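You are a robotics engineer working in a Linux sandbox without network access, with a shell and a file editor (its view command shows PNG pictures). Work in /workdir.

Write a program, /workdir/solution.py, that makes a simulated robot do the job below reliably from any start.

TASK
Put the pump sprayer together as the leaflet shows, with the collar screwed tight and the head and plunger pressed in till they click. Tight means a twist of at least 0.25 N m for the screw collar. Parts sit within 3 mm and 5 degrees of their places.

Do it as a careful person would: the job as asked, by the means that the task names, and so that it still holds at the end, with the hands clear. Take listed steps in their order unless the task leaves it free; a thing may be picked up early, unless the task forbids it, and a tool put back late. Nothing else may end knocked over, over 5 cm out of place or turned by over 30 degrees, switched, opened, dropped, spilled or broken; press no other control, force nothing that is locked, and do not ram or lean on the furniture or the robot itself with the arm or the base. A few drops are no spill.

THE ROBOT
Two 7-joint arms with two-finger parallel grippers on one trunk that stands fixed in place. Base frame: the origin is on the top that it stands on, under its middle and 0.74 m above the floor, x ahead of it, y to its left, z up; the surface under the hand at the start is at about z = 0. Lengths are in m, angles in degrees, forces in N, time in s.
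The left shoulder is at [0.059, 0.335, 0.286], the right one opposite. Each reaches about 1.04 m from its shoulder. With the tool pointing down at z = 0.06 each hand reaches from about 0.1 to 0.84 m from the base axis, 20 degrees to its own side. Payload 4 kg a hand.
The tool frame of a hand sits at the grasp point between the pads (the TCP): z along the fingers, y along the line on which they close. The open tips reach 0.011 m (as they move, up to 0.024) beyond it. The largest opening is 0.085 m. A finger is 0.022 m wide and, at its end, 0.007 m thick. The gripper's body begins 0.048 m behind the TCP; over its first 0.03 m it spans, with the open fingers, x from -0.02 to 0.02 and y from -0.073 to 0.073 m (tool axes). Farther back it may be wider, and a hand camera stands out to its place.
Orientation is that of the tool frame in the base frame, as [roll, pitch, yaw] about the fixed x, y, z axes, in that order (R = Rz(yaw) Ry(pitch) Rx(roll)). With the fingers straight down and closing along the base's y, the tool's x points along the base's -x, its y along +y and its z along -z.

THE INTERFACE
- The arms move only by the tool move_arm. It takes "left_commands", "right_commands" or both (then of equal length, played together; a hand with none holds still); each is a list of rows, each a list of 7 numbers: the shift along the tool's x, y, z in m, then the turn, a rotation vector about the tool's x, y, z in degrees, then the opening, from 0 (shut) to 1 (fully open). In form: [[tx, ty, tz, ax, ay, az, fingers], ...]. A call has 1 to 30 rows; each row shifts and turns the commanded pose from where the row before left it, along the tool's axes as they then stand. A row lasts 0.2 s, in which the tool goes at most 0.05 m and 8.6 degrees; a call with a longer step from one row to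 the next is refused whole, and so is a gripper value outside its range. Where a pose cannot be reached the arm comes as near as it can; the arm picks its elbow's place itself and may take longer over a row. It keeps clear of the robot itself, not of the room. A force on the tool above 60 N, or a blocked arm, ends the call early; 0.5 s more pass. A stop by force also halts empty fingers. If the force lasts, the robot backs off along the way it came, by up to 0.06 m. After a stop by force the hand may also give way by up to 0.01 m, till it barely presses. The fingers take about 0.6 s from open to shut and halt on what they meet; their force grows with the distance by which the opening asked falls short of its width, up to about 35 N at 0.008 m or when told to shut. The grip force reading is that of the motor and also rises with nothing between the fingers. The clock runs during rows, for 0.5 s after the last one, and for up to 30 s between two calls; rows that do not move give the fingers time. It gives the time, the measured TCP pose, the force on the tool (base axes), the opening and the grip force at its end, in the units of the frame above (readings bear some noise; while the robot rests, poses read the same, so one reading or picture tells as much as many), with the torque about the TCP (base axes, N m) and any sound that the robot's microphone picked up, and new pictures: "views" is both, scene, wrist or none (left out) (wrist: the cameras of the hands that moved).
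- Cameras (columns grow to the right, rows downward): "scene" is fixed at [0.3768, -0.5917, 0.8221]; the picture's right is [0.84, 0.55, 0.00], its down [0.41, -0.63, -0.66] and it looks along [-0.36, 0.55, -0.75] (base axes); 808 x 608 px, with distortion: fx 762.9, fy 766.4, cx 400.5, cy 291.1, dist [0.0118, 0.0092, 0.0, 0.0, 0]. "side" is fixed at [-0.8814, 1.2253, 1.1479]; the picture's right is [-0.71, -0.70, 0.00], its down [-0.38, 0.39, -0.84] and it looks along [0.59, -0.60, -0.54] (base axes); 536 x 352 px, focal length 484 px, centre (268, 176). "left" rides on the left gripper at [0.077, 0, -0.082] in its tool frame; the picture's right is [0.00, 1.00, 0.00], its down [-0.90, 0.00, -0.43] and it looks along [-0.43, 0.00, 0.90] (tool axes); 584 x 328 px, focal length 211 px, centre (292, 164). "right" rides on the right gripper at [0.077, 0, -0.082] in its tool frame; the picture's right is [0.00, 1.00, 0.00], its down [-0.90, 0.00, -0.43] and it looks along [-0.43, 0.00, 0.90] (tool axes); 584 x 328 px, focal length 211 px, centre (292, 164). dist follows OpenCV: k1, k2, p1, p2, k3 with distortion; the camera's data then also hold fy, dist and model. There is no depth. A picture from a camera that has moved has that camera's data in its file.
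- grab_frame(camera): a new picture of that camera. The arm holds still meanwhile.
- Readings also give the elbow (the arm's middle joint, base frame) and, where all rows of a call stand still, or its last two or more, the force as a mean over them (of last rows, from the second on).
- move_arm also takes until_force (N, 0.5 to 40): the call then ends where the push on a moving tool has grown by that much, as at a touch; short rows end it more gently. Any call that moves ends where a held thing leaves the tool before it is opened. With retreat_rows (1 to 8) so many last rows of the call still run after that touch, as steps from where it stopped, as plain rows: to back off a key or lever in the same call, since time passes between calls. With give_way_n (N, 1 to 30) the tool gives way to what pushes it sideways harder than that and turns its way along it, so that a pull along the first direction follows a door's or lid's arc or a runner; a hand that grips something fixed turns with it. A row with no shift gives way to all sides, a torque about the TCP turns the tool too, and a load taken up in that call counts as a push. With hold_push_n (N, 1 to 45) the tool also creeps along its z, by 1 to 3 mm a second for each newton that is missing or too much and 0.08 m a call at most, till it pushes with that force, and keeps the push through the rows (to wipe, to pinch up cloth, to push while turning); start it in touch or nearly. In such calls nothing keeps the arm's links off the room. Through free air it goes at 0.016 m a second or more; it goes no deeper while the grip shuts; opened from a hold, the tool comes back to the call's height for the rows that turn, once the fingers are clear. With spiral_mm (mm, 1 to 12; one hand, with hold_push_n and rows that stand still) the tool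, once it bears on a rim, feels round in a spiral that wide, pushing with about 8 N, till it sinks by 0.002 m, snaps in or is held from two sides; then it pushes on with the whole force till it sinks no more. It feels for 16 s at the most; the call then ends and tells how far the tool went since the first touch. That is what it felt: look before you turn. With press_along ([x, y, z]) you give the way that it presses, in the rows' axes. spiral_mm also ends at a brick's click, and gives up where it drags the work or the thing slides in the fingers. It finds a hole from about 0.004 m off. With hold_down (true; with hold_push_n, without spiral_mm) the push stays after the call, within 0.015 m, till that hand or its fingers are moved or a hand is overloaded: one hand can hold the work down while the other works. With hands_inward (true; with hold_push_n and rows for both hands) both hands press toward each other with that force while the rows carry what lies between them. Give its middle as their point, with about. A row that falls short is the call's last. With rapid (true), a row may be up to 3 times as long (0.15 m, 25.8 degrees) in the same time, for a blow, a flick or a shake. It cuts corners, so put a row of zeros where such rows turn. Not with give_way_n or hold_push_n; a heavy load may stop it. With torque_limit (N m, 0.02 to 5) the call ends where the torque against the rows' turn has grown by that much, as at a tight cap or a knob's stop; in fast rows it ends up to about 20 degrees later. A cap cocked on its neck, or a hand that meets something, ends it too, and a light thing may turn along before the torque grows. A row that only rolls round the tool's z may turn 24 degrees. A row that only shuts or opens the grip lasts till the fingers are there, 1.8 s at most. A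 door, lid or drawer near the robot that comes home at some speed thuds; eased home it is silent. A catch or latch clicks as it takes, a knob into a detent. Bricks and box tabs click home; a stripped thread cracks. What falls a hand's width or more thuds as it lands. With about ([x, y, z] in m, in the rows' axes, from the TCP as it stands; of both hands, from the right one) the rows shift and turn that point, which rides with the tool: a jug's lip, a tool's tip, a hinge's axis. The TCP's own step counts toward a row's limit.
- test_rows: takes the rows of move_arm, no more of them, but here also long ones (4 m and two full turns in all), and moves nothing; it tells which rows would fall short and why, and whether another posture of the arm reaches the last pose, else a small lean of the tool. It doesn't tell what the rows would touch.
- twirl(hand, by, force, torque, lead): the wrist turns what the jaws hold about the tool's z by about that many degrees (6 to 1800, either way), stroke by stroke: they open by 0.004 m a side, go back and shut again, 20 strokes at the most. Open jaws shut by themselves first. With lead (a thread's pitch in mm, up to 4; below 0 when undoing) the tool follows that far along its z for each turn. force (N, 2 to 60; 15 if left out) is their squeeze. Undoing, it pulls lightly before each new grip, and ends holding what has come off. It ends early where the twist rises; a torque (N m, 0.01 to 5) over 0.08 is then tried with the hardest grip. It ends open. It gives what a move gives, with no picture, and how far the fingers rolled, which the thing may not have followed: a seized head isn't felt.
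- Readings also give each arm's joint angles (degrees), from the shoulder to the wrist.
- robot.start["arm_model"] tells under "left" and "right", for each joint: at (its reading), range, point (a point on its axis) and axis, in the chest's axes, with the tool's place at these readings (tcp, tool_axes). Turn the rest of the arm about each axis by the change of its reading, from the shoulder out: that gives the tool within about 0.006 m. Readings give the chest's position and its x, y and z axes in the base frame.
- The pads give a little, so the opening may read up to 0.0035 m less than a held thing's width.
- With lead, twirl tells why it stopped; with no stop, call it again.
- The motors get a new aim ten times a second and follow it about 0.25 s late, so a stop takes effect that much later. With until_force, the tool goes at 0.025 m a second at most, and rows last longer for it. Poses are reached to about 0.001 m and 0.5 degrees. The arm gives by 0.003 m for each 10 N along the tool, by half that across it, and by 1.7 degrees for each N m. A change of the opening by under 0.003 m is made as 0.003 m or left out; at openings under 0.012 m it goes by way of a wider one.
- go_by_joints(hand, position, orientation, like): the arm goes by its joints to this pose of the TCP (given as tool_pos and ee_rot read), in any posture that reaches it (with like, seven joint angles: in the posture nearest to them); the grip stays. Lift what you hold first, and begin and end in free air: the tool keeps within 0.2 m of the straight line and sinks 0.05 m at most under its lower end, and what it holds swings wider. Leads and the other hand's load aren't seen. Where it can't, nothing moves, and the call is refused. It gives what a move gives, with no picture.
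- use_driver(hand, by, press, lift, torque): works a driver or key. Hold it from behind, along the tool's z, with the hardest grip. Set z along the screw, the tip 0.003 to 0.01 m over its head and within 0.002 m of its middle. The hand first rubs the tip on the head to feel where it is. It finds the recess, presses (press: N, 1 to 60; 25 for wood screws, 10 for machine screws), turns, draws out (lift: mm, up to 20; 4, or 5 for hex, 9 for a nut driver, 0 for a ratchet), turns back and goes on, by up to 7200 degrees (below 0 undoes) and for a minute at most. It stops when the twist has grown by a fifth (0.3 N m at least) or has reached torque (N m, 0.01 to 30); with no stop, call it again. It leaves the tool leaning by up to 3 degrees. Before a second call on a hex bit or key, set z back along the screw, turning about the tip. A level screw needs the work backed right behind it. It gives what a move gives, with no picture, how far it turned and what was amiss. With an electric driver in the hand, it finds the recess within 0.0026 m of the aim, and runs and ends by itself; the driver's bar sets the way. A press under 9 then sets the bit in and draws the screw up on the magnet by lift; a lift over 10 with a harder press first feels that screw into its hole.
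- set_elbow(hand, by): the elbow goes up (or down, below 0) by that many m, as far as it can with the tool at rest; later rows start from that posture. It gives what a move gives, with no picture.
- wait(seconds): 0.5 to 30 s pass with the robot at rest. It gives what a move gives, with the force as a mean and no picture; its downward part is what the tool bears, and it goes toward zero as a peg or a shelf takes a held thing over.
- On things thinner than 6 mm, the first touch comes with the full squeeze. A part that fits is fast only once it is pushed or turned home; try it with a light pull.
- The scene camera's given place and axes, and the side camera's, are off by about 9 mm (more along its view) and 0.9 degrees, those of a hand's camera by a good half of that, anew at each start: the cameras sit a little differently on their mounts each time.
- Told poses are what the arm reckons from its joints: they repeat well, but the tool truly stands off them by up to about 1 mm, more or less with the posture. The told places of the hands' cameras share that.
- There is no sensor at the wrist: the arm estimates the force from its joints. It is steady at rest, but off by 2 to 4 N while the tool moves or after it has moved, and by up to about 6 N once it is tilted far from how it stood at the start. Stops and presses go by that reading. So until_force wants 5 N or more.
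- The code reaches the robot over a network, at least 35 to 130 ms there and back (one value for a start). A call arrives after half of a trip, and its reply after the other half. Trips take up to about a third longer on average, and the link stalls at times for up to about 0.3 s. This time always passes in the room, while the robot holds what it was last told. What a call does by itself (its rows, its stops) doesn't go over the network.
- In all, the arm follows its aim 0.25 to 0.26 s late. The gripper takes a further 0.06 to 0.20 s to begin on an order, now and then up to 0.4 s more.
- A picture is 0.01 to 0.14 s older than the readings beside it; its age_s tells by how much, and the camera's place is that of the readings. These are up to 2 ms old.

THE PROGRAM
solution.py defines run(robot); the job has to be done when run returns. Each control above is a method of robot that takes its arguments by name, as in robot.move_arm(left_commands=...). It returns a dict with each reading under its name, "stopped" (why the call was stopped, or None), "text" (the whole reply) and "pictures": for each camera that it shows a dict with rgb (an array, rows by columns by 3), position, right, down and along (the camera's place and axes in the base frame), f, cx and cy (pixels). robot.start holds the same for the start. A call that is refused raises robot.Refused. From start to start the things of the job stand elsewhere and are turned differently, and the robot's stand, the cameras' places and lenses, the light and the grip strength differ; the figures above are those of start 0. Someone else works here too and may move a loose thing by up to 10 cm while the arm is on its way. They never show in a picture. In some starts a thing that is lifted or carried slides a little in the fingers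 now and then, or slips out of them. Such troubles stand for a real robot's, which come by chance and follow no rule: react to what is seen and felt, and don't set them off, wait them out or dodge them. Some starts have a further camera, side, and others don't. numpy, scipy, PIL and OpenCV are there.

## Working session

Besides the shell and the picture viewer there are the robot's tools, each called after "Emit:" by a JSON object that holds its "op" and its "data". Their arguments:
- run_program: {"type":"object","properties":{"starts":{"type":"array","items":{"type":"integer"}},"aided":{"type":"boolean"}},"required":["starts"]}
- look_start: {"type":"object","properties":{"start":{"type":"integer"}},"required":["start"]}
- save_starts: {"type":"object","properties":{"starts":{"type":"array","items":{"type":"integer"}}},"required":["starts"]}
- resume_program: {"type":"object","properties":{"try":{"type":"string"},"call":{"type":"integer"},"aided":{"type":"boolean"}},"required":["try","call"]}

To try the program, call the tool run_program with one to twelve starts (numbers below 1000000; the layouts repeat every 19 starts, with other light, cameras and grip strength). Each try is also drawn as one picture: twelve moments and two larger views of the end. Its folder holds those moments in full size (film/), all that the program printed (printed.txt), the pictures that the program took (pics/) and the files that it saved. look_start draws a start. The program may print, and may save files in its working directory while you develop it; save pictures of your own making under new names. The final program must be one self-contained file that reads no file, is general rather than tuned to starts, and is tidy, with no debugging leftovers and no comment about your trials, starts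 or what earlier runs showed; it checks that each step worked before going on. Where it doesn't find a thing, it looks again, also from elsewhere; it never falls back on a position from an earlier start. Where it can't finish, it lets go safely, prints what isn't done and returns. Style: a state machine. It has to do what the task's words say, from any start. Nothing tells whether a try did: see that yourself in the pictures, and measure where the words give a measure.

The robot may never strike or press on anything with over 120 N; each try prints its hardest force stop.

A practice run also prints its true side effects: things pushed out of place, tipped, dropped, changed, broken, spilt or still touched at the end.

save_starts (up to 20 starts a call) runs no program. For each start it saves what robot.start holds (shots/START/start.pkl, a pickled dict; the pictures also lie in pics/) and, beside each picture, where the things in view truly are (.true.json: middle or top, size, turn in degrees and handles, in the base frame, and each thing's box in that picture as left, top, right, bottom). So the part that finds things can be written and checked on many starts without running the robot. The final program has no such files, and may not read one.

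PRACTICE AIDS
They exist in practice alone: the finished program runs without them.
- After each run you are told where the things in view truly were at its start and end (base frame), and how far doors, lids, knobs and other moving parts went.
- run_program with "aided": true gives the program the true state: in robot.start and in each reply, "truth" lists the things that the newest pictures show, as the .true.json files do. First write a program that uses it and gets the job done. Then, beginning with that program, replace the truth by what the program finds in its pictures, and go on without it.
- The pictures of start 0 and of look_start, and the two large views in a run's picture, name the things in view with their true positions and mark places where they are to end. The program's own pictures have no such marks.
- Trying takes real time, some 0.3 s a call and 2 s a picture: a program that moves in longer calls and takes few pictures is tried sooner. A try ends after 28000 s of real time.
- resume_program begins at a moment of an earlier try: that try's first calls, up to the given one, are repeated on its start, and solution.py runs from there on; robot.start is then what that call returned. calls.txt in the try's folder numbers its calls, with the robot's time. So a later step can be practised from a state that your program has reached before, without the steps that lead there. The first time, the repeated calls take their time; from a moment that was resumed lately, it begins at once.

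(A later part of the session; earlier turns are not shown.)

```bash
cd /workdir; ls; ls dev dev/p; wc -l dev/p/*; cat dev/build.sh; cat dev/p/10_geometry.py dev/p/15_parts.py dev/p/20_arm.py
```

```text
dev
pics
rect_leaf.py
runs
shots
solution.py
start0
v
dev:
autofit.py
base.py
build.sh
cal1.py
data.py
dims.py
e1.py
e10.py
e2.py
e3.py
e4.py
e5.py
e6.py
e7.py
e8.py
e9.py
final.py
geo1.py
held.py
kin.py
logger.py
mont.py
notes.py
offline.py
p
p_old
pic.py
refcal.py
refmounts.pkl
selfmounts.pkl
show.py
t1.py
t_cal.py
t_cal2.py
t_plan.py
t_route.py
t_search.py
t_sight.py
t_track.py
trace.py
truth.py

dev/p:
10_geometry.py
15_parts.py
20_arm.py
30_plan.py
40_shapes.py
45_vision.py
50_finding.py
60_machine.py
  207 dev/p/10_geometry.py
   57 dev/p/15_parts.py
  100 dev/p/20_arm.py
  194 dev/p/30_plan.py
  129 dev/p/40_shapes.py
  197 dev/p/45_vision.py
  142 dev/p/50_finding.py
  373 dev/p/60_machine.py
 1399 total
#!/bin/sh
cd /workdir; cat dev/p/[1-6]*.py > dev/final.py
if [ "$1" = final ]; then cp dev/final.py solution.py; else cat dev/final.py dev/trace.py $1 > solution.py; fi
python -m pyflakes dev/final.py 2>/dev/null; python -c "exec(open('/workdir/solution.py').read())" && wc -l solution.py
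"""Assembles the pump sprayer: seal, barrel, screw collar, head and plunger, in the leaflet's order.

Lengths are in metres, angles in degrees and poses are 4 x 4 matrices in the base frame.
A part's frame sits in the middle of its top face, with z up along its axis.
"""
import heapq
import itertools
import math
from dataclasses import dataclass

import cv2
import numpy as np
from scipy.optimize import least_squares
from scipy.spatial.transform import Rotation


class Setback(Exception):
    """A step did not work out; the state machine decides what to try next."""


# ---------------------------------------------------------------- geometry

UP = np.array([0.0, 0.0, 1.0])


def frame(position=(0, 0, 0), axes=None):
    pose = np.eye(4)
    pose[:3, 3] = position
    if axes is not None:
        pose[:3, :3] = axes
    return pose


def shift(x=0.0, y=0.0, z=0.0):
    return frame((x, y, z))


def turn(axis, degrees):
    return frame(axes=Rotation.from_euler(axis, degrees, degrees=True).as_matrix())


def raised(pose, height):
    return shift(z=height) @ pose


def pointing_down(position, heading, lean=0.0):
    """A tool pose with the fingers down and the camera standing out toward the heading."""
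    return frame(position) @ turn("z", heading) @ turn("x", 180) @ turn("y", lean)


def twisted(twist):
    """The pose for a shift and a rotation vector in degrees, or a stack of poses for rows of them."""
    poses = np.tile(np.eye(4), (*twist.shape[:-1], 1, 1))
    poses[..., :3, 3] = twist[..., :3]
    poses[..., :3, :3] = Rotation.from_rotvec(twist[..., 3:], degrees=True).as_matrix()
    return poses


def twist_of(pose):
    return np.r_[pose[:3, 3], Rotation.from_matrix(pose[:3, :3]).as_rotvec(degrees=True)]


def moved(pose, points):
    """Points carried by a pose, or by each of a stack of poses."""
    offset = pose[:3, 3] if pose.ndim == 2 else pose[:, None, :3, 3]
    return np.asarray(points) @ np.swapaxes(pose[..., :3, :3], -1, -2) + offset


def bearing(vector):
    return math.degrees(math.atan2(vector[1], vector[0]))


def wrapped(angle, period=360.0):
    return (angle + period / 2) % period - period / 2


def unit(vectors):
    return vectors / np.linalg.norm(vectors, axis=-1, keepdims=True)


def tilt(pose):
    return math.degrees(math.acos(np.clip(pose[2, 2], -1, 1)))


def gap(a, b):
    """The level distance between two poses."""
    return float(np.linalg.norm(a[:2, 3] - b[:2, 3]))


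class Solids:
    """Boxes with rounded edges; a rod is such a box without width."""

    def __init__(self):
        self.poses, self.halves, self.radii = [], [], []

    def box(self, pose, low, high, radius=0.0):
        low, high = np.array(low, float), np.array(high, float)
        self.poses.append(pose @ frame((low + high) / 2))
        self.halves.append((high - low) / 2)
        self.radii.append(radius)

    def rod(self, start, end, radius):
        along = np.subtract(end, start)
        axes = Rotation.align_vectors([along], [UP])[0].as_matrix()
        self.box(frame(start, axes), (0, 0, 0), (0, 0, np.linalg.norm(along)), radius)

    def distance(self, points):
        poses = np.array(self.poses)
        local = (points[None] - poses[:, None, :3, 3]) @ poses[:, :3, :3]
        beyond = np.abs(local) - np.array(self.halves)[:, None]
        each = np.linalg.norm(np.maximum(beyond, 0), axis=2) + np.minimum(beyond.max(2), 0)
        return (each - np.array(self.radii)[:, None]).min(0)


class Chain:
    """The kinematics of one arm, from the robot's own description (joint angles in radians)."""

    def __init__(self, model, chest):
        self.rest = np.radians(model["at"])
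        self.limits = np.radians(model["range"])
        self.points = moved(chest, model["point"])
        self.axes = unit(np.array(model["axis"])) @ chest[:3, :3].T
        tool_axes = Rotation.from_matrix(np.array(model["tool_axes"]).T).as_matrix()
        self.tool = chest @ frame(model["tcp"], tool_axes)
        self.cross = np.cross(np.eye(3)[None], self.axes[:, None])
        self.shoulder = self.points[1]

    def forward(self, joints):
        """The tool's pose, and a point on each joint's axis with that axis."""
        angles = (joints - self.rest)[:, None, None]
        turns = np.eye(3) + np.sin(angles) * self.cross + (1 - np.cos(angles)) * self.cross @ self.cross
        spin, offset = np.eye(3), np.zeros(3)
        points, axes = np.empty((7, 3)), np.empty((7, 3))
        for i in range(7):
            points[i], axes[i] = spin @ self.points[i] + offset, spin @ self.axes[i]
            spin = spin @ turns[i]
            offset = points[i] - spin @ self.points[i]
        return frame(offset, spin) @ self.tool, points, axes

    def solve(self, goal, seed):
        """Joint angles for a pose, with the upper arm's roll as in the seed; None if out of reach."""
        joints = np.array(seed, float)
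        for _ in range(50):
            pose, points, axes = self.forward(joints)
            twist = cv2.Rodrigues(goal[:3, :3] @ pose[:3, :3].T)[0].ravel()
            error = np.r_[goal[:3, 3] - pose[:3, 3], 0.3 * twist, 0.1 * (seed[2] - joints[2])]
            if np.abs(error).max() < 2e-4:
                joints = wrapped(joints, 2 * np.pi)
                spare = np.minimum(joints - self.limits[:, 0], self.limits[:, 1] - joints)
                straight = joints[3] < math.radians(15)
                return None if straight or spare.min() < math.radians(3) else joints
            slope = np.vstack([np.cross(axes, pose[:3, 3] - points).T, 0.3 * axes.T, 0.1 * np.eye(7)[2]])
            step = np.linalg.solve(slope.T @ slope + 1e-5 * np.eye(7), slope.T @ error)
            joints += step * min(1.0, 0.4 / np.abs(step).max())
        return None

    def posture(self, goal):
        """The plain elbow-up posture for a pose, or None."""
        wrist = moved(goal, (0, 0, -WRIST_TO_TOOL))
        swing = math.radians(bearing(wrist - self.shoulder)) * np.sign(self.axes[0, 2])
        seed = np.array([swing, 0.4, 0.0, 1.6, 0.0, 1.1, 0.0])
        seed[6] = math.radians(wrapped(bearing(self.forward(seed)[0][:3, 0]) - bearing(goal[:3, 0])))
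        return self.solve(goal, seed)


# ---------------------------------------------------------------- the hand's shape

WRIST_TO_TOOL = 0.309
FULL_OPENING = 0.085


def fingertip(width):
    """How far the fingertips reach beyond the tool point at this opening."""
    return math.sqrt(0.057 ** 2 - (width / 2 - 0.005) ** 2) - 0.0326


def finger_balls(width):
    """The fingers as rows of x, y, z and radius in the tool frame."""
    return np.array([(x, side * (width / 2 + 0.006), fingertip(width) - back, 0.0075)
                     for side in (-1, 1) for x in (-0.005, 0.005) for back in (0.0075, 0.019, 0.031)])


def hand_balls(width):
    """The rest of the hand: linkage, palm, wrist and camera."""
    balls = [(0, 0, -back, 0.042) for back in (0.115, 0.145, 0.175, 0.205, 0.24, 0.275)]
    balls += [(0.083, 0, -0.094, 0.023), (0.055, 0, -0.112, 0.016)]
    balls += [(-0.044, 0, -0.09, 0.022), (-0.044, 0, -0.11, 0.022)]
    for side in (-1, 1):
        balls += [(0, side * (width / 2 + 0.02), fingertip(width) - 0.05, 0.018),
                  (0, side * 0.053, -0.055, 0.02), (0, side * 0.053, -0.078, 0.02),
                  (0, side * 0.015, -0.072, 0.028), (0.06, side * 0.028, -0.153, 0.026)]
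    return np.array(balls)


def link_balls(points):
    """The upper arm and the forearm, given the points on the joints' axes."""
    shoulder, elbow, wrist = points[1], points[3], points[5]
    balls = [(*(shoulder + (elbow - shoulder) * s), 0.05) for s in np.linspace(0.3, 0.9, 5)]
    balls += [(*(elbow + (wrist - elbow) * s), 0.048) for s in np.linspace(0.2, 0.8, 4)]
    return np.array(balls + [(*elbow, 0.07), (*wrist, 0.06)])


def clearance(solids, poses, balls):
    """The least distance between the solids and balls that ride on a pose, or on each of many poses."""
    centres = moved(poses, balls[:, :3])
    return (solids.distance(centres.reshape(-1, 3)).reshape(centres.shape[:-1]) - balls[:, 3]).min(-1)


# ---------------------------------------------------------------- the parts

@dataclass(frozen=True)
class Part:
    name: str
    host: str           # the thing on whose axis it goes
    width: float        # across the place where the fingers take it
    hold: float         # how far that place lies below the top face
    bite: float         # how far the fingertips reach past it
    stored: float       # the height of the top face where it waits
    lift: float         # how far it has to rise to come free
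    gates: tuple        # heights of the top face over the neck at which an edge has to find a hole
    seat: float         # the height of the top face over the neck when it is in place
    push: float         # the force that takes it home
    balls: tuple        # its shape, as rows of x, y, z and radius
    rests: tuple        # the ways to rest on the bare table: the top face's height and its turns about x and y
    clicks: bool = False
    headings: tuple = tuple(range(0, 360, 5))


SEAL = Part("seal", "bottle", width=0.040, hold=0.003, bite=0.005, stored=0.012, lift=0.04,
            gates=(0.012,), seat=0.004, push=8.0,
            balls=((0, 0, -0.012, 0.02),),
            rests=((0.012, 0, 0),))
BARREL = Part("barrel", "bottle", width=0.024, hold=0.016, bite=0.012, stored=0.170, lift=0.135,
              gates=(0.160, 0.106), seat=0.044, push=10.0,
              balls=((0, 0, -0.012, 0.013), (0, 0, -0.038, 0.02), (0, 0, -0.065, 0.013), (0, 0, -0.09, 0.013),
                     (0, 0, -0.12, 0.008), (0, 0, -0.148, 0.008), (0, 0, -0.16, 0.008)),
              rests=((0.024, 0, 83.4),))
COLLAR = Part("collar", "barrel", width=0.052, hold=0.009, bite=0.008, stored=0.022, lift=0.04,
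              gates=(0.066, 0.047, 0.030), seat=0.021, push=8.0,
              balls=((0, 0, -0.018, 0.028),),
              rests=((0.022, 0, 0),))
HEAD = Part("head", "barrel", width=0.038, hold=0.012, bite=0.011, stored=0.040, lift=0.05,
            gates=(0.075,), seat=0.044, push=30.0, clicks=True, headings=(0, 180),
            balls=((0, 0, -0.018, 0.021), (-0.035, 0, -0.013, 0.014), (-0.06, 0, -0.013, 0.014),
                   (-0.083, 0, -0.013, 0.014), (0.035, 0, -0.013, 0.01), (0.06, 0, -0.013, 0.01),
                   (0.086, 0, -0.013, 0.01)),
            rests=((0.031, 0, 0),))
PLUNGER = Part("plunger", "head", width=0.034, hold=0.009, bite=0.009, stored=0.158, lift=0.11,
               gates=(0.162,), seat=0.072, push=25.0, clicks=True,
               balls=((0, 0, -0.016, 0.018), (0, 0, -0.05, 0.011), (0, 0, -0.08, 0.011), (0, 0, -0.108, 0.011)),
               rests=((0.018, 0, 84.9),))
STEPS = (SEAL, BARREL, COLLAR, HEAD, PLUNGER)

NECK_HEIGHT = 0.129
COLLAR_TIGHT = 0.012    # the collar's top over the neck once it is screwed down
THREAD_PITCH = 3.0      # mm
TIGHTENING = 0.4        # N m


def grasp_on(part, heading, lean):
    """The tool's pose in the part's frame."""
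    depth = part.hold - 0.005 * abs(math.sin(math.radians(lean)))
    return pointing_down((0, 0, -depth), heading, lean) @ shift(z=part.bite - fingertip(part.width))


# ---------------------------------------------------------------- moving the arms

class Link:
    """The robot's controls, its latest readings and the sounds that it has heard."""

    def __init__(self, robot):
        self.robot = robot
        self.readings = robot.start
        self.sounds = []

    def call(self, control, **arguments):
        try:
            reply = getattr(self.robot, control)(**arguments)
        except self.robot.Refused as refusal:
            raise Setback(f"{control} was refused: {refusal}") from refusal
        if "left_tool_pos" in reply:
            self.readings = reply
        if reply.get("heard"):
            self.sounds.append(str(reply["heard"]))
        return reply


class Arm:
    """One arm with its gripper: readings and plain moves."""

    def __init__(self, link, side):
        start = link.readings
        self.link, self.side = link, side
        self.chain = Chain(start["arm_model"][side], frame(start["chest position"], np.array(start["chest axes"]).T))
        self.opening = FULL_OPENING
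        self.camera = None
        outward = np.sign(self.chain.shoulder[1])
        self.rest = pointing_down((0.3, 0.6 * outward, 0.38), 45 * outward)

    def reading(self, name):
        return self.link.readings[f"{self.side}_{name}"]

    @property
    def pose(self):
        return frame(self.reading("tool_pos"), Rotation.from_euler("xyz", self.reading("ee_rot"), degrees=True).as_matrix())

    @property
    def joints(self):
        return np.radians(self.reading("joint angles"))

    @property
    def width(self):
        return self.reading("gripper_width")

    def rows(self, start, goal, step=0.04):
        way = goal[:3, 3] - start[:3, 3]
        spin = Rotation.from_matrix(start[:3, :3].T @ goal[:3, :3]).as_rotvec()
        count = max(1, math.ceil(np.linalg.norm(way) / step), math.ceil(math.degrees(np.linalg.norm(spin)) / 8))
        axes = [start[:3, :3] @ Rotation.from_rotvec(spin * i / count).as_matrix() for i in range(count)]
        return [[*(a.T @ way / count), *np.degrees(spin / count)] for a in axes]

    def commands(self, rows):
        fingers = min(1.0, self.opening / FULL_OPENING)
        return {f"{self.side}_commands": [[*map(float, row), fingers] for row in rows]}

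    def move(self, rows, **options):
        for first in range(0, len(rows), 30):
            reply = self.link.call("move_arm", **self.commands(rows[first:first + 30]), **options)
            if any("out of reach" in key for key in reply):
                raise Setback(f"the {self.side} arm fell short")
            if reply["stopped"]:
                break
        return reply

    def line(self, goal, step=0.04, **options):
        return self.move(self.rows(self.pose, goal, step), **options)

    def pause(self, rows=1, **options):
        return self.move([[0] * 6] * rows, **options)

    def set_opening(self, width):
        self.opening = width
        return self.pause(2)

    def rise(self, height):
        return self.line(raised(self.pose, height), step=0.02)

    def press(self, force, rows, **options):
        return self.pause(rows, hold_push_n=force, press_along=(-self.pose[2, :3]).tolist(), **options)

    def look(self):
        picture = self.pause(views="wrist")["pictures"][self.side]
        self.camera = self.camera or Camera(picture, self.pose)
        return View(picture, self.camera, self.pose, self.width)

    def swing(self, goal, joints):
        """Turns the joints evenly to a posture, or has the tool trace that path if the robot will not."""
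        angles = Rotation.from_matrix(goal[:3, :3]).as_euler("xyz", degrees=True)
        try:
            return self.link.call("go_by_joints", hand=self.side, position=goal[:3, 3].tolist(),
                                  orientation=angles.tolist(), like=np.degrees(joints).tolist())
        except Setback:
            path = [self.pose, *(self.chain.forward(each)[0] for each in np.linspace(self.joints, joints, 9)[1:-1]), goal]
            return self.move([row for start, end in zip(path, path[1:]) for row in self.rows(start, end, 0.03)])
```

```bash
cd /workdir; cat dev/p/30_plan.py dev/p/40_shapes.py
```

```text
# ---------------------------------------------------------------- planning

class Table(dict):
    """The poses of the things that have been seen, by name."""

    def covers(self, without):
        """The bodies that may hide a thing from a camera, each with its pose."""
        return [(body, pose) for name, pose in self.items() if name != without for body in SHAPES.get(name, ())]

    def solids(self, without=None):
        solids = Solids()
        solids.box(frame(), (-1, -1, -0.1), (1, 1, 0))
        solids.box(frame(), (0.68, -1, 0), (1, 1, 1))
        if "bottle" in self:
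            solids.box(self["bottle"], (0, 0, -0.1), (0, 0, -0.057), 0.046)
            solids.box(self["bottle"], (0, 0, -0.03), (0, 0, -0.018), 0.02)
        if "nest" in self:
            solids.box(self["nest"], (-0.07, -0.07, -NECK_HEIGHT), (0.07, 0.07, -0.12))
            solids.box(self["nest"], (-0.056, -0.056, -NECK_HEIGHT), (0.056, 0.056, -0.1))
        if "rack" in self:
            solids.box(self["rack"], (-0.046, -0.033, 0), (0.102, 0.033, 0.13))
        if "board" in self:
            solids.box(self["board"], (-0.093, -0.03, 0), (0.034, 0.03, 0.009))
        if "leaflet" in self:
            solids.box(self["leaflet"] @ turn("y", 30), (0, -0.22, 0), (0.1, 0.22, 0.32))
        for part in STEPS:
            if part.name in self and part is not without:
                for *centre, radius in part.balls:
                    solids.box(self[part.name], centre, centre, radius)
        return solids


class Space:
    """The room that one arm has to move in."""

    def __init__(self, arm, other_arm, other_joints, table, without=None):
        self.arm = arm
        self.things = table.solids(without)
        self.things.box(frame(), (-0.09, -0.03, 0), (0.067, 0.03, 0.102))
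        self.body = Solids()
        self.body.rod((0, 0, 0), (0, 0, 0.03), 0.047)
        self.body.rod((0.005, 0, 0.1), (-0.27, 0, 1.0), 0.018)
        for each in (arm, other_arm):
            self.body.rod(each.chain.shoulder * (1, 1, 0), each.chain.shoulder, 0.05)
        points = other_arm.chain.forward(other_joints)[1]
        for joint in (1, 3):
            self.body.rod(points[joint], points[joint + 2], 0.055)

    def spare(self, poses, width, joints=None, load=None, caution=0.0):
        """The least room left, beyond the safety margins, with the tool at a pose or at each of many."""
        fingers, hand = finger_balls(width), hand_balls(width)
        if load is not None:
            hand = np.r_[hand, load]
        spare = np.min([clearance(self.things, raised(poses, 0.01), fingers) - 0.001 - 2 * caution,
                        clearance(self.things, poses, hand) - 0.005 - caution,
                        clearance(self.body, poses, np.r_[fingers, hand]) - 0.011], axis=0)
        if joints is not None:
            links = link_balls(self.arm.chain.forward(joints)[1])
            spare = min(spare, *(clearance(solids, frame(), links) - 0.01 for solids in (self.things, self.body)))
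        return spare

    def reach(self, pose, width, rise):
        """The postures at a pose and straight above it, with the least room on the way; None if out of reach."""
        postures = [self.arm.chain.posture(pose)]
        poses = [raised(pose, height) for height in np.linspace(0, rise, 4)]
        for each in poses[1:]:
            if postures[-1] is not None:
                postures.append(self.arm.chain.solve(each, postures[-1]))
        if postures[-1] is None:
            return None
        return postures, min(self.spare(each, width, joints) for each, joints in zip(poses, postures))

    def free_between(self, start, end, width, load):
        steps = max(2, math.ceil(math.degrees(np.abs(end - start)[:6].max()) / 2),
                    math.ceil(math.degrees(abs(end[6] - start[6])) / 8))
        return all(self.spare(self.arm.chain.forward(joints)[0], width, joints, load, caution=0.012) > 0
                   for joints in np.linspace(start, end, steps))

    def gateways(self, pose, joints, width, load):
        """Poses near this one that a straight move reaches, as (distance, pose, posture)."""
        inward = unit((np.array([0.25, 0.0, 0.0]) - pose[:3, 3]) * (1, 1, 0) + (1e-6, 0, 0))
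        found = [(0.0, pose, joints)]
        for direction in (UP, -pose[:3, 2], unit(UP + inward)):
            posture = joints
            for distance in np.arange(0.02, 0.31, 0.02):
                gate = frame(direction * distance) @ pose
                posture = self.arm.chain.solve(gate, posture)
                if posture is None or (direction is not UP and self.spare(gate, width, posture, load) < 0):
                    break
                if round(distance * 100) % 6 == 4:
                    found.append((distance + 0.05 * (direction is not UP), gate, posture))
        return found

    def route(self, joints, goal, width, load):
        """A straight move out, a swing of the joints and a straight move in; None if there is none."""
        posture = self.arm.chain.posture(goal)
        if posture is None:
            return None
        exits = self.gateways(self.arm.chain.forward(joints)[0], joints, width, load)
        entries = self.gateways(goal, posture, width, load)
        for out, into in sorted(itertools.product(exits, entries), key=lambda pair: pair[0][0] + pair[1][0]):
            if self.free_between(out[2], into[2], width, load):
                return out, into
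        return None


def strain(postures):
    """A cost for postures close to the limits of the elbow and the wrist."""
    angles = np.degrees(postures)
    return (max(0, angles[:, 3].max() - 137) / 8 + max(0, 50 - angles[:, 3].min()) / 20
            + max(0, np.abs(angles[:, 6]).max() - 120) / 100)


def crowding(spare):
    return math.inf if spare < 0 else 200 * max(0.0, 0.012 - spare)


def travel(space, goal, load=None, detour=True):
    """Takes the tool to a pose in free air, clear of everything known.

    The arm picks its own elbow in a straight move, so the way is planned afresh after each one.
    """
    arm = space.arm
    for _ in range(4):
        route = space.route(arm.joints, goal, arm.width, load)
        if route is None:
            break
        (way_out, exit_pose, _), (way_in, entry_pose, posture) = route
        if way_out:
            check_free(arm.line(exit_pose))
            continue
        check_free(arm.swing(entry_pose, posture))
        if way_in:
            check_free(arm.line(goal, step=0.03))
        return
    if not detour:
        raise Setback(f"the {arm.side} arm has no free way")
    middle = np.array([0.25, 0.0, 0.38])
    travel(space, pointing_down(middle, bearing(middle - arm.chain.shoulder)), load, detour=False)
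    travel(space, goal, load, detour=False)


def check_free(reply):
    if reply["stopped"]:
        raise Setback(f"a move was cut short: {reply['stopped']}")
    return reply


LOOK_HEIGHT = 0.06


def opening_for(part):
    return part.width + 0.022


def best_placing(space, part, grasp, target, wrist):
    """How to turn a held part about the bottle's axis, as (cost, turned target); None if there is no way."""
    options = []
    for spin in range(0, 360, 20) if part is not HEAD else (0,):
        turned = target @ turn("z", spin)
        way = space.reach(raised(turned, part.seat) @ grasp, opening_for(part),
                          max(part.gates[0] - part.seat + 0.02, LOOK_HEIGHT))
        if way:
            postures, spare = way
            options.append((strain(postures) + crowding(spare) + abs(postures[-1][6] - wrist) / 10, turned))
    best = min(options, key=lambda option: option[0], default=None)
    return best if best and best[0] < math.inf else None


def grasps(spaces, part, place, target, busy_arm):
    """Ways to take a part and bring it to the bottle, as (space, grasp), the easiest first."""
    angles = list(itertools.product(part.headings, range(-35, 36, 5)))
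    candidates = np.array([grasp_on(part, heading, lean) for heading, lean in angles])
    opening, queue = opening_for(part), []
    for number, space in enumerate(spaces):
        spares = np.minimum(space.spare(place @ candidates, opening), space.spare(raised(place, 0.03) @ candidates, opening))
        for index, (_, lean) in enumerate(angles):
            awkward = abs(lean) / 10 + 0.3 * (lean != 0) + 0.2 * (lean < 0) + 0.5 * (space.arm is not busy_arm)
            if spares[index] >= 0:
                queue.append((awkward + crowding(spares[index]), number, index, awkward, None))
    heapq.heapify(queue)
    while queue:
        _, number, index, awkward, wrist = heapq.heappop(queue)
        space, grasp = spaces[number], candidates[index]
        if wrist is not None:
            if best_placing(space, part, grasp, target, wrist):
                yield space, grasp
        elif way := space.reach(place @ grasp, opening, max(part.lift, LOOK_HEIGHT)):
            postures, spare = way
            if spare >= 0:
                cost = awkward + crowding(spare) + strain(postures) + abs(postures[0][6]) / 20
                heapq.heappush(queue, (cost, number, index, awkward, postures[-1][6]))



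# ---------------------------------------------------------------- what things look like

EDGE_SPACING = 0.002


def circle(radius, height, spacing):
    """Points round a level circle, and the tangents there."""
    angles = np.linspace(0, 2 * np.pi, max(12, round(2 * np.pi * radius / spacing)), endpoint=False)
    outward = np.c_[np.cos(angles), np.sin(angles), 0 * angles]
    return radius * outward + height * UP, np.cross(UP, outward)


def segment(start, end, spacing):
    """Points along a straight line, and the tangents there."""
    count = min(60, max(1, round(np.linalg.norm(end - start) / spacing)))
    return start + np.outer((np.arange(count) + 0.5) / count, end - start), np.tile(unit(end - start), (count, 1))


def crossing(start, way, low, high):
    """The shares of their way at which rays enter and leave the space between two planes."""
    way = np.where(np.abs(way) < 1e-9, 1e-9, way)
    return np.sort([(low - start) / way, (high - start) / way], axis=0)


class Body:
    """A simple solid of one colour. With rounded edges it is a smaller core grown by that rounding."""

    def __init__(self, colour, rounding, pose):
        self.colour, self.rounding, self.pose = colour, rounding, pose

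    def contour(self, eye):
        """Points on the edges that the body shows to an eye, and the tangents there."""
        points, tangents = map(np.vstack, zip(*self.edges(eye)))
        if not self.rounding:
            seen = ~self.hides(points, eye, -2e-4)
            return points[seen], tangents[seen]
        outward = unit(np.cross(tangents, eye - points))
        outward *= np.sign(((points - points.mean(0)) * outward).sum(1, keepdims=True))
        outermost = (points * outward).sum(1) > (outward @ points.T).max(1) - 1e-4
        return (points + self.rounding * outward)[outermost], tangents[outermost]


class Drum(Body):
    """A cylinder about its own z axis, hollow if it has a bore."""

    def __init__(self, colour, radius, top, bottom, bore=0.0, rounding=0.0, pose=frame()):
        super().__init__(colour, rounding, pose)
        self.radius, self.top, self.bottom, self.bore = radius - rounding, top - rounding, bottom + rounding, bore

    def edges(self, eye):
        near, far = sorted((self.top, self.bottom), key=lambda height: abs(eye[2] - height))
        curves = [circle(self.radius, height, EDGE_SPACING) for height in (near, far)]
        if self.bore:
            curves.append(circle(self.bore, near, EDGE_SPACING))
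        if math.hypot(*eye[:2]) > 1.5 * self.radius:
            spread = math.degrees(math.acos(self.radius / math.hypot(*eye[:2])))
            for side in (-1, 1):
                ends = moved(turn("z", bearing(eye) + side * spread), [(self.radius, 0, near), (self.radius, 0, far)])
                curves.append(segment(*ends, 2 * EDGE_SPACING))
        return curves

    def skin(self):
        ends = [((self.radius + self.bore) / 2, height) for height in (self.top, self.bottom)]
        walls = [(self.radius, height) for height in np.linspace(self.top, self.bottom, 4)[1:3]]
        return np.vstack([circle(radius, height, 0.008)[0] for radius, height in ends + walls])

    def hides(self, points, eye, margin):
        way = eye - points
        a, b = (way[:, :2] ** 2).sum(1) + 1e-12, (points[:, :2] * way[:, :2]).sum(1)

        def within(radius):
            root = np.sqrt(np.maximum(b ** 2 - a * ((points[:, :2] ** 2).sum(1) - radius ** 2), 0))
            return (-b - root) / a, (-b + root) / a

        level = crossing(points[:, 2], way[:, 2], self.bottom - margin, self.top + margin)
        wall, hole = within(self.radius + margin), within(self.bore and self.bore - margin)
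        enter, leave = np.maximum(np.maximum(level[0], wall[0]), 0), np.minimum(np.minimum(level[1], wall[1]), 1)
        return (enter < leave) & ((enter < hole[0]) | (leave > hole[1]))


class Block(Body):
    """A box between two corners."""

    def __init__(self, colour, low, high, rounding=0.0, pose=frame()):
        super().__init__(colour, rounding, pose)
        self.low, self.high = np.add(low, rounding), np.subtract(high, rounding)

    def edges(self, eye):
        return [segment(np.array(corner), np.where(np.arange(3) == axis, self.high, corner), EDGE_SPACING)
                for corner in itertools.product(*zip(self.low, self.high)) for axis in range(3)
                if corner[axis] == self.low[axis] and self.high[axis] - self.low[axis] > 0.005]

    def skin(self):
        shares = [s for s in itertools.product((0, 0.06, 0.35, 0.65, 0.94, 1), repeat=3) if s.count(0) + s.count(1) == 1]
        return self.low + np.array(shares) * (self.high - self.low)

    def hides(self, points, eye, margin):
        enter, leave = crossing(points, eye - points, self.low - margin, self.high + margin)
        return np.maximum(enter.max(1), 0) < np.minimum(leave.min(1), 1)


LANCE = shift(z=-0.0122) @ turn("y", 90)
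SHAPES = {
    "leaflet": (Block("white", (0, -0.212, 0), (0.003, 0.212, 0.305), pose=turn("y", 30)),),
    "rack": (Block("wood", (-0.046, -0.033, 0), (0.102, 0.033, 0.129)),),
    "nest": (Block("wood", (-0.07, -0.07, -0.129), (0.07, 0.07, -0.121)),),
    "bottle": (Drum("white", 0.0203, 0, -0.024, bore=0.0155), Drum("white", 0.0462, -0.022, -0.124, rounding=0.027)),
    "seal": (Drum("red", 0.0202, 0, -0.003, bore=0.0131), Drum("red", 0.015, -0.003, -0.012, bore=0.0131)),
    "barrel": (Drum("grey", 0.0115, 0, -0.0365, bore=0.0091), Drum("grey", 0.0198, -0.0362, -0.0384),
               Drum("grey", 0.0126, -0.038, -0.102), Drum("grey", 0.003, -0.102, -0.157)),
    "collar": (Drum("dark", 0.0261, 0, -0.0216, bore=0.021), Drum("dark", 0.022, -0.0001, -0.003, bore=0.0129)),
    "head": (Drum("green", 0.0189, 0, -0.029, bore=0.0119),
             Block("green", (-0.0916, -0.0107, -0.02), (-0.017, 0.0107, -0.0038), rounding=0.006),
             Block("dark", (-0.0573, -0.0067, -0.0069), (-0.0268, 0.0067, 0.0002), rounding=0.003),
             Drum("green", 0.0056, 0.072, 0.016, pose=LANCE), Drum("yellow", 0.0075, 0.0848, 0.0717, pose=LANCE)),
    "plunger": (Drum("yellow", 0.0169, 0, -0.0187, rounding=0.004), Drum("dark", 0.0137, -0.018, -0.0263),
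                Drum("grey", 0.0042, -0.026, -0.107), Drum("red", 0.0084, -0.1058, -0.1146, rounding=0.001)),
}


def finger_blocks(width):
    """The fingers and their linkage in the tool frame, a little oversize."""
    tip = fingertip(width)
    return [Block("dark", low, high, pose=turn("z", side)) for side in (0, 180) for low, high in (
        ((-0.013, width / 2 - 0.0005, tip - 0.045), (0.013, width / 2 + 0.011, tip + 0.002)),
        ((-0.018, width / 2 + 0.006, -0.09), (0.018, width / 2 + 0.026, tip - 0.02)),
        ((-0.022, width / 2 + 0.002, -0.09), (0.022, width / 2 + 0.036, tip - 0.042)))]
```

```bash
cd /workdir; cat dev/p/60_machine.py
```

```text
# ---------------------------------------------------------------- the state machine

LOOKOUTS = tuple(pointing_down((x, y, 0.36), heading) for x, y, heading in (
    (0.22, 0.0, 0), (0.2, 0.0, 150), (0.25, 0.17, 60), (0.25, -0.17, -60), (0.36, 0.0, -100), (0.36, 0.0, 100)))
RACK_TOP = [(Block("wood", (-1, -1, 0), (1, 1, 0.129)), frame())]
STATES_PER_STEP = 70
SEATED = 0.0025         # how far a part may stand above its seat
LEVEL = 4.0             # how far it may be tilted there


class Assembly:
    """Each state is a method that does its work, checks it and returns the next state."""

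    def __init__(self, robot):
        self.link = Link(robot)
        self.arms = [Arm(self.link, side) for side in ("left", "right")]
        self.arm = self.arms[1]
        self.table = Table()
        self.necks = {}                 # the bottle's pose as each arm reckons it
        self.stores = {}                # where the parts waited at first
        self.close_views = []           # of the bottle by the arm at work, since it was last touched
        self.todo = list(STEPS)
        self.begin_step()

    def begin_step(self):
        self.states_left = STATES_PER_STEP
        self.grasp = None               # the tool in the part's frame, as planned
        self.failed_grasps = []
        self.taken = self.grip = None   # the held part in the tool's frame: as it was taken, and as last seen
        self.target = None              # the part's pose with its top face at the height of the neck
        self.presses = 0
        self.screwed = False
        self.link.sounds.clear()

    def run(self):
        state = self.survey
        while state:
            self.states_left -= 1
            try:
                state = state()
            except Setback as setback:
                print(f"{state.__name__} ({self.part.name}): {setback}")
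                state = None if state in (self.give_up, self.finish) else self.recover
            if self.states_left == 0 and state not in (None, self.finish):
                state = self.give_up
        print("Not done: " + ", ".join(part.name for part in self.todo) if self.todo else "The sprayer is assembled.")

    # ------------------------------------------------------------ what the states share

    @property
    def part(self):
        return (self.todo or STEPS[-1:])[0]

    @property
    def holding(self):
        return self.grip is not None and self.arm.width > 0.3 * self.part.width

    @property
    def clicked(self):
        return any(word in sound for sound in self.link.sounds for word in ("snap", "click"))

    def other(self, arm):
        return self.arms[1 - self.arms.index(arm)]

    def space(self, arm=None, without=None):
        """An arm's room; for the idle arm, as it will be once the arm at work is parked."""
        arm = arm or self.arm
        other = self.other(arm)
        return Space(arm, other, other.chain.posture(other.rest) if other is self.arm else other.joints, self.table, without)

    def use(self, arm):
        if arm is not self.arm:
            travel(self.space(), self.arm.rest)
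            self.arm, self.close_views = arm, []
            if arm in self.necks:
                self.table["bottle"] = self.necks[arm]

    def look_for(self, name, finder, views, fewest=1):
        """Puts a thing on the map, looking from one place after another until the finder recognises it."""
        lookouts = [pose for pose in LOOKOUTS if self.arm.chain.posture(pose) is not None]
        while True:
            fit, pose = finder(views) if len(views) >= fewest else (0.0, None)
            if fit > SEEN:
                self.table[name] = pose
                return
            if not lookouts:
                raise Setback(f"the {name} is nowhere to be seen")
            self.arm.set_opening(FULL_OPENING)
            travel(self.space(), lookouts.pop(0))
            views.insert(0, self.arm.look())

    def circle_bottle(self, height, spins):
        """Views from straight above the bottle, with the hand turned to each of these angles."""
        arm, axis = self.arm, self.table["bottle"][:3, 3]
        arm.set_opening(FULL_OPENING)
        views = []
        for spin in sorted(spins, reverse=bool(arm.joints[6] < 0)):
            travel(self.space(), pointing_down((*axis[:2], height), bearing(axis - arm.chain.shoulder) + spin))
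            views.append(arm.look())
        return views

    def sweep(self):
        return [view for height in (0.32, 0.2) for view in self.circle_bottle(height, (-120, 0, 120))]

    def close_up(self):
        if not self.close_views:
            top = max(pose[2, 3] for pose in self.table.values() if gap(pose, self.table["bottle"]) < 0.03)
            self.close_views = self.circle_bottle(top + 0.045, (-90, 90))
        return self.close_views

    def on_axis(self, name, height):
        """The upright pose on a thing's axis, so high over the neck, turned as the head has to be."""
        return frame((*self.table[name][:2, 3], NECK_HEIGHT + height), self.table["nest"][:3, :3])

    def seat(self):
        return self.on_axis("bottle", COLLAR_TIGHT if self.screwed else self.part.seat)

    def measure_host(self):
        """Measures the axis that the part goes on, as the arm at work reckons it."""
        name = self.part.host
        pose = self.table[name]
        fit, pose = follow(self.close_up(), SHAPES[name], pose, frame(pose[:3, 3]), [grid((0, 0.004, 5e-4), (1, 0.004, 5e-4))],
                           (0.003, 0.003, 0.001, 0, 0, 0), self.table.covers(name))
        if fit < SEEN:
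            self.close_views = []
            raise Setback(f"the {name} is not as it was left")
        self.table[name] = pose

    def relocate(self, reach):
        """Looks at the part again and tells how far it is from where it was thought to be."""
        name = self.part.name
        fit, pose = locate(self.arm.look(), name, self.table[name], reach, self.table.covers(name))
        if fit < SEEN:
            raise Setback("it is not where it was last seen")
        shifted, self.table[name] = gap(pose, self.table[name]), pose
        return shifted

    def load(self):
        balls = np.array(self.part.balls)
        return np.c_[moved(self.grip, balls[:, :3]), balls[:, 3]]

    def tool_at(self, height):
        """The tool's pose that has the held part's top face so high over the neck."""
        return raised(self.target, height) @ np.linalg.inv(self.grip)

    def hangs(self, pose):
        """Whether the part, at this pose, has yet to pass its last edge."""
        return pose[2, 3] - NECK_HEIGHT > self.part.gates[-1] - 0.005

    def push_home(self, force):
        for _ in range(5):
            before = self.arm.pose[2, 3]
            self.arm.press(force, 8)
            if self.clicked or before - self.arm.pose[2, 3] < 0.001:
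                break

    def let_go(self):
        self.grip = None
        self.arm.set_opening(opening_for(self.part))
        check_free(self.arm.rise(LOOK_HEIGHT))

    # ------------------------------------------------------------ the states

    def survey(self):
        """Finds everything on the table with one hand's camera, and calibrates that camera."""
        for arm in self.arms:
            check_free(arm.rise(max(0.0, 0.38 - arm.pose[2, 3])))
        self.use(self.other(self.arm))
        table, views = self.table, []
        table.clear()
        self.look_for("bottle", lambda views: search(views[:1], "bottle", [shift(z=NECK_HEIGHT)], []), views)
        views += self.sweep()
        table.update(calibrate(views, table, ["bottle"]))
        self.look_for("leaflet", find_leaflet, views)
        self.look_for("nest", lambda views: find_nest(views, table["bottle"], table.covers("nest")), views)
        for part in (SEAL, COLLAR, HEAD, PLUNGER, BARREL):
            covers = table.covers(part.name) + (RACK_TOP if part in (PLUNGER, BARREL) else [])
            cells = cells_near(table["plunger"], 0.1) if part is BARREL else CELLS
            self.look_for(part.name, lambda views: search(views, part.name, [shift(z=part.stored)], covers, cells), views)
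        plunger, barrel = table["plunger"][:3, 3], table["barrel"][:3, 3]
        table["rack"] = frame(plunger * (1, 1, 0)) @ turn("z", bearing(barrel - plunger))
        table["board"] = raised(table["head"], -HEAD.stored)
        table.update(calibrate(views, table, LANDMARKS))
        self.necks = {self.arm: table["bottle"]}
        return self.calibrate_other_hand

    def calibrate_other_hand(self):
        self.use(self.other(self.arm))
        self.table.update(calibrate(self.sweep(), self.table, LANDMARKS))
        self.necks[self.arm] = self.table["bottle"]
        self.stores = {part: self.table[part.name] for part in STEPS}
        return self.approach

    def search(self):
        """Looks for a part that has been moved or has slipped out of the fingers."""
        part, name = self.part, self.part.name
        stances = [shift(z=height) @ turn("x", about_x) @ turn("y", about_y) for height, about_x, about_y in part.rests]
        covers = self.table.covers(name)

        def finder(views):
            stored = np.mean(sorted(locate(view, name, self.stores[part], 0.005, covers)[0] for view in views)[-2:])
            found = [(stored + DOUBT, self.stores[part]), sighting(views[:2], part, self.seat(), covers)]
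            return highest(found if highest(found)[0] > SURE else [*found, search(views, name, stances, covers)])

        self.look_for(name, finder, [], fewest=2)
        self.close_views = []
        return self.check if gap(self.table[name], self.table["bottle"]) < 0.02 else self.approach

    def approach(self):
        """Chooses an arm and a grasp, and hovers over the part for a closer look."""
        part, place = self.part, self.table[self.part.name]
        options = grasps([self.space(arm, part) for arm in self.arms], part, place, self.on_axis("bottle", 0), self.arm)
        space, self.grasp = next(options, (None, None))
        if space is None:
            raise Setback("there is no way to take it")
        self.use(space.arm)
        if part.host != "bottle":
            self.measure_host()
        self.arm.set_opening(opening_for(part))
        travel(self.space(), raised(place @ self.grasp, LOOK_HEIGHT))
        return self.take if self.relocate(0.012) < 0.005 else self.approach

    def take(self):
        """Lowers the open fingers round the part, makes sure that it is still there, grips and lifts it."""
        part, arm = self.part, self.arm
        goal = self.table[part.name] @ self.grasp
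        check_free(arm.line(raised(goal, 0.032), step=0.02))
        check_free(arm.line(goal, step=0.005, until_force=10))
        if self.relocate(0.005) > 0.003:
            raise Setback("it has moved")
        arm.set_opening(0.0)
        self.taken = self.grip = np.linalg.inv(arm.pose) @ self.table[part.name]
        self.grip[1, 3] = 0.0
        self.presses = 0
        if not self.holding:
            raise Setback("the fingers closed on nothing")
        check_free(arm.line(raised(arm.pose, part.lift), step=0.015))
        return self.carry

    def carry(self):
        """Brings the part over the bottle and sees how it sits in the fingers there."""
        part, arm = self.part, self.arm
        space = self.space(without=part)
        placing = best_placing(space, part, np.linalg.inv(self.grip), self.on_axis(part.host, 0), arm.joints[6])
        if placing is None:
            raise Setback("there is no way to place it")
        self.target = placing[1]
        travel(space, self.tool_at(part.gates[0] + 0.025), self.load())
        if not self.holding:
            raise Setback("it has slipped out of the fingers")
        if part is not SEAL:
            fit, grip = track(arm.look(), part, self.taken)
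            self.grip = grip if fit > SEEN else self.taken
        return self.fit

    def fit(self):
        """Lowers the part into its place, feeling for the hole if an edge catches, and pushes it home."""
        part, arm = self.part, self.arm
        self.close_views = []
        check_free(arm.line(self.tool_at(part.gates[0] + 0.012), step=0.007))
        for height in (*(gate + 0.004 for gate in part.gates), part.seat - 0.004):
            if part is COLLAR and height < part.gates[1]:
                self.target[:2, 3] = self.table["bottle"][:2, 3]    # once over the barrel, it has to meet the thread
            if arm.line(self.tool_at(height), step=0.005, until_force=7)["stopped"]:
                break
        if not self.holding:
            raise Setback("it has slipped out of the fingers")
        if part is not SEAL:
            for _ in part.gates:
                if self.hangs(arm.pose @ self.grip):
                    arm.press(part.push, 3, spiral_mm=4)
            if self.hangs(arm.pose @ self.grip):
                raise Setback("it does not find its hole")
            proud = (arm.pose @ self.grip)[2, 3] - self.seat()[2, 3]
            if not self.clicked if part.clicks else proud > SEATED:
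                self.push_home(part.push)
        self.table[part.name] = arm.pose @ self.grip
        self.let_go()
        return self.check

    def check(self):
        """Measures how the part sits on the bottle and decides what it still needs."""
        part, seat = self.part, self.seat()
        fit, pose = sighting(self.close_up(), part, seat, self.table.covers(part.name))
        if fit < SEEN:
            raise Setback("it is not on the bottle")
        self.table[part.name] = pose
        seated = pose[2, 3] - seat[2, 3] < SEATED and tilt(pose) < LEVEL
        if part is COLLAR and not self.screwed and pose[2, 3] < seat[2, 3] - 0.006:
            return self.approach    # it has dropped past the thread
        if self.screwed and not seated:
            return self.loosen
        if not seated or (part.clicks and not self.clicked and not self.presses):
            stuck = self.presses >= 2 or (part is not SEAL and self.hangs(pose))
            return self.approach if stuck and not self.clicked else self.press
        if part is COLLAR and not self.screwed:
            return self.tighten
        self.todo.pop(0)
        self.begin_step()
        return self.approach if self.todo else self.finish

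    def press(self):
        """Presses on the part's top face with both fingertips."""
        part, arm, top = self.part, self.arm, self.table[self.part.name]
        ahead = bearing(top[:3, 3] - arm.chain.shoulder)
        heading = ahead + wrapped(bearing(top[:3, 0] if part is HEAD else top[:3, 2]) + 90 * (part is not HEAD) - ahead, 180)
        width = part.width - 0.013
        touch = pointing_down(top[:3, 3], heading) @ shift(z=-fingertip(width))
        self.presses += 1
        self.close_views = []
        arm.set_opening(width)
        travel(self.space(), raised(touch, 0.03))
        arm.line(raised(touch, -0.005), step=0.005, until_force=6)
        self.push_home(part.push * (4 / 3 if part.clicks else 1))
        check_free(arm.rise(0.04))
        return self.check

    def twirl_collar(self, degrees, calls):
        """Turns the collar stroke by stroke; tells whether the twist rose to the tightening torque."""
        arm, top = self.arm, self.table["collar"][:3, 3]
        goal = frame(top) @ grasp_on(COLLAR, bearing(top - arm.chain.shoulder), 0)
        self.close_views = []
        arm.set_opening(opening_for(COLLAR))
        travel(self.space(), raised(goal, LOOK_HEIGHT))
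        check_free(arm.line(raised(goal, 0.025), step=0.02))
        check_free(arm.line(goal, step=0.005, until_force=10))
        replies = (self.link.call("twirl", hand=arm.side, by=degrees, force=25, torque=TIGHTENING * (1 + (degrees < 0)),
                                  lead=math.copysign(THREAD_PITCH, degrees)) for _ in range(calls))
        tight = any("rose to the torque" in (reply["stopped"] or "") for reply in replies)
        self.let_go()
        return tight

    def tighten(self):
        self.screwed = self.twirl_collar(1500, 3)
        if not self.screwed:
            raise Setback("the thread does not take")
        return self.check

    def loosen(self):
        """Undoes a collar that went tight before it was down, so that its thread can start afresh."""
        self.twirl_collar(-720, 1)
        self.screwed = False
        return self.check

    def recover(self):
        """Backs off after a setback and takes up the work from what the hand holds."""
        if not self.stores:
            return self.survey
        if self.holding:
            rise = NECK_HEIGHT + self.part.gates[0] + 0.025 - (self.arm.pose @ self.grip)[2, 3]
            if gap(self.arm.pose @ self.grip, self.table["bottle"]) < 0.03:
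                check_free(self.arm.rise(rise))
            return self.carry
        self.let_go()
        return self.search

    def give_up(self):
        """Puts a held part back where it was taken from and withdraws."""
        if self.holding:
            goal = self.table[self.part.name] @ np.linalg.inv(self.grip)
            travel(self.space(without=self.part), raised(goal, self.part.lift), self.load())
            self.arm.line(goal, step=0.005, until_force=7)
        self.let_go()
        return self.finish

    def finish(self):
        travel(self.space(), self.arm.rest)


def run(robot):
    Assembly(robot).run()
```

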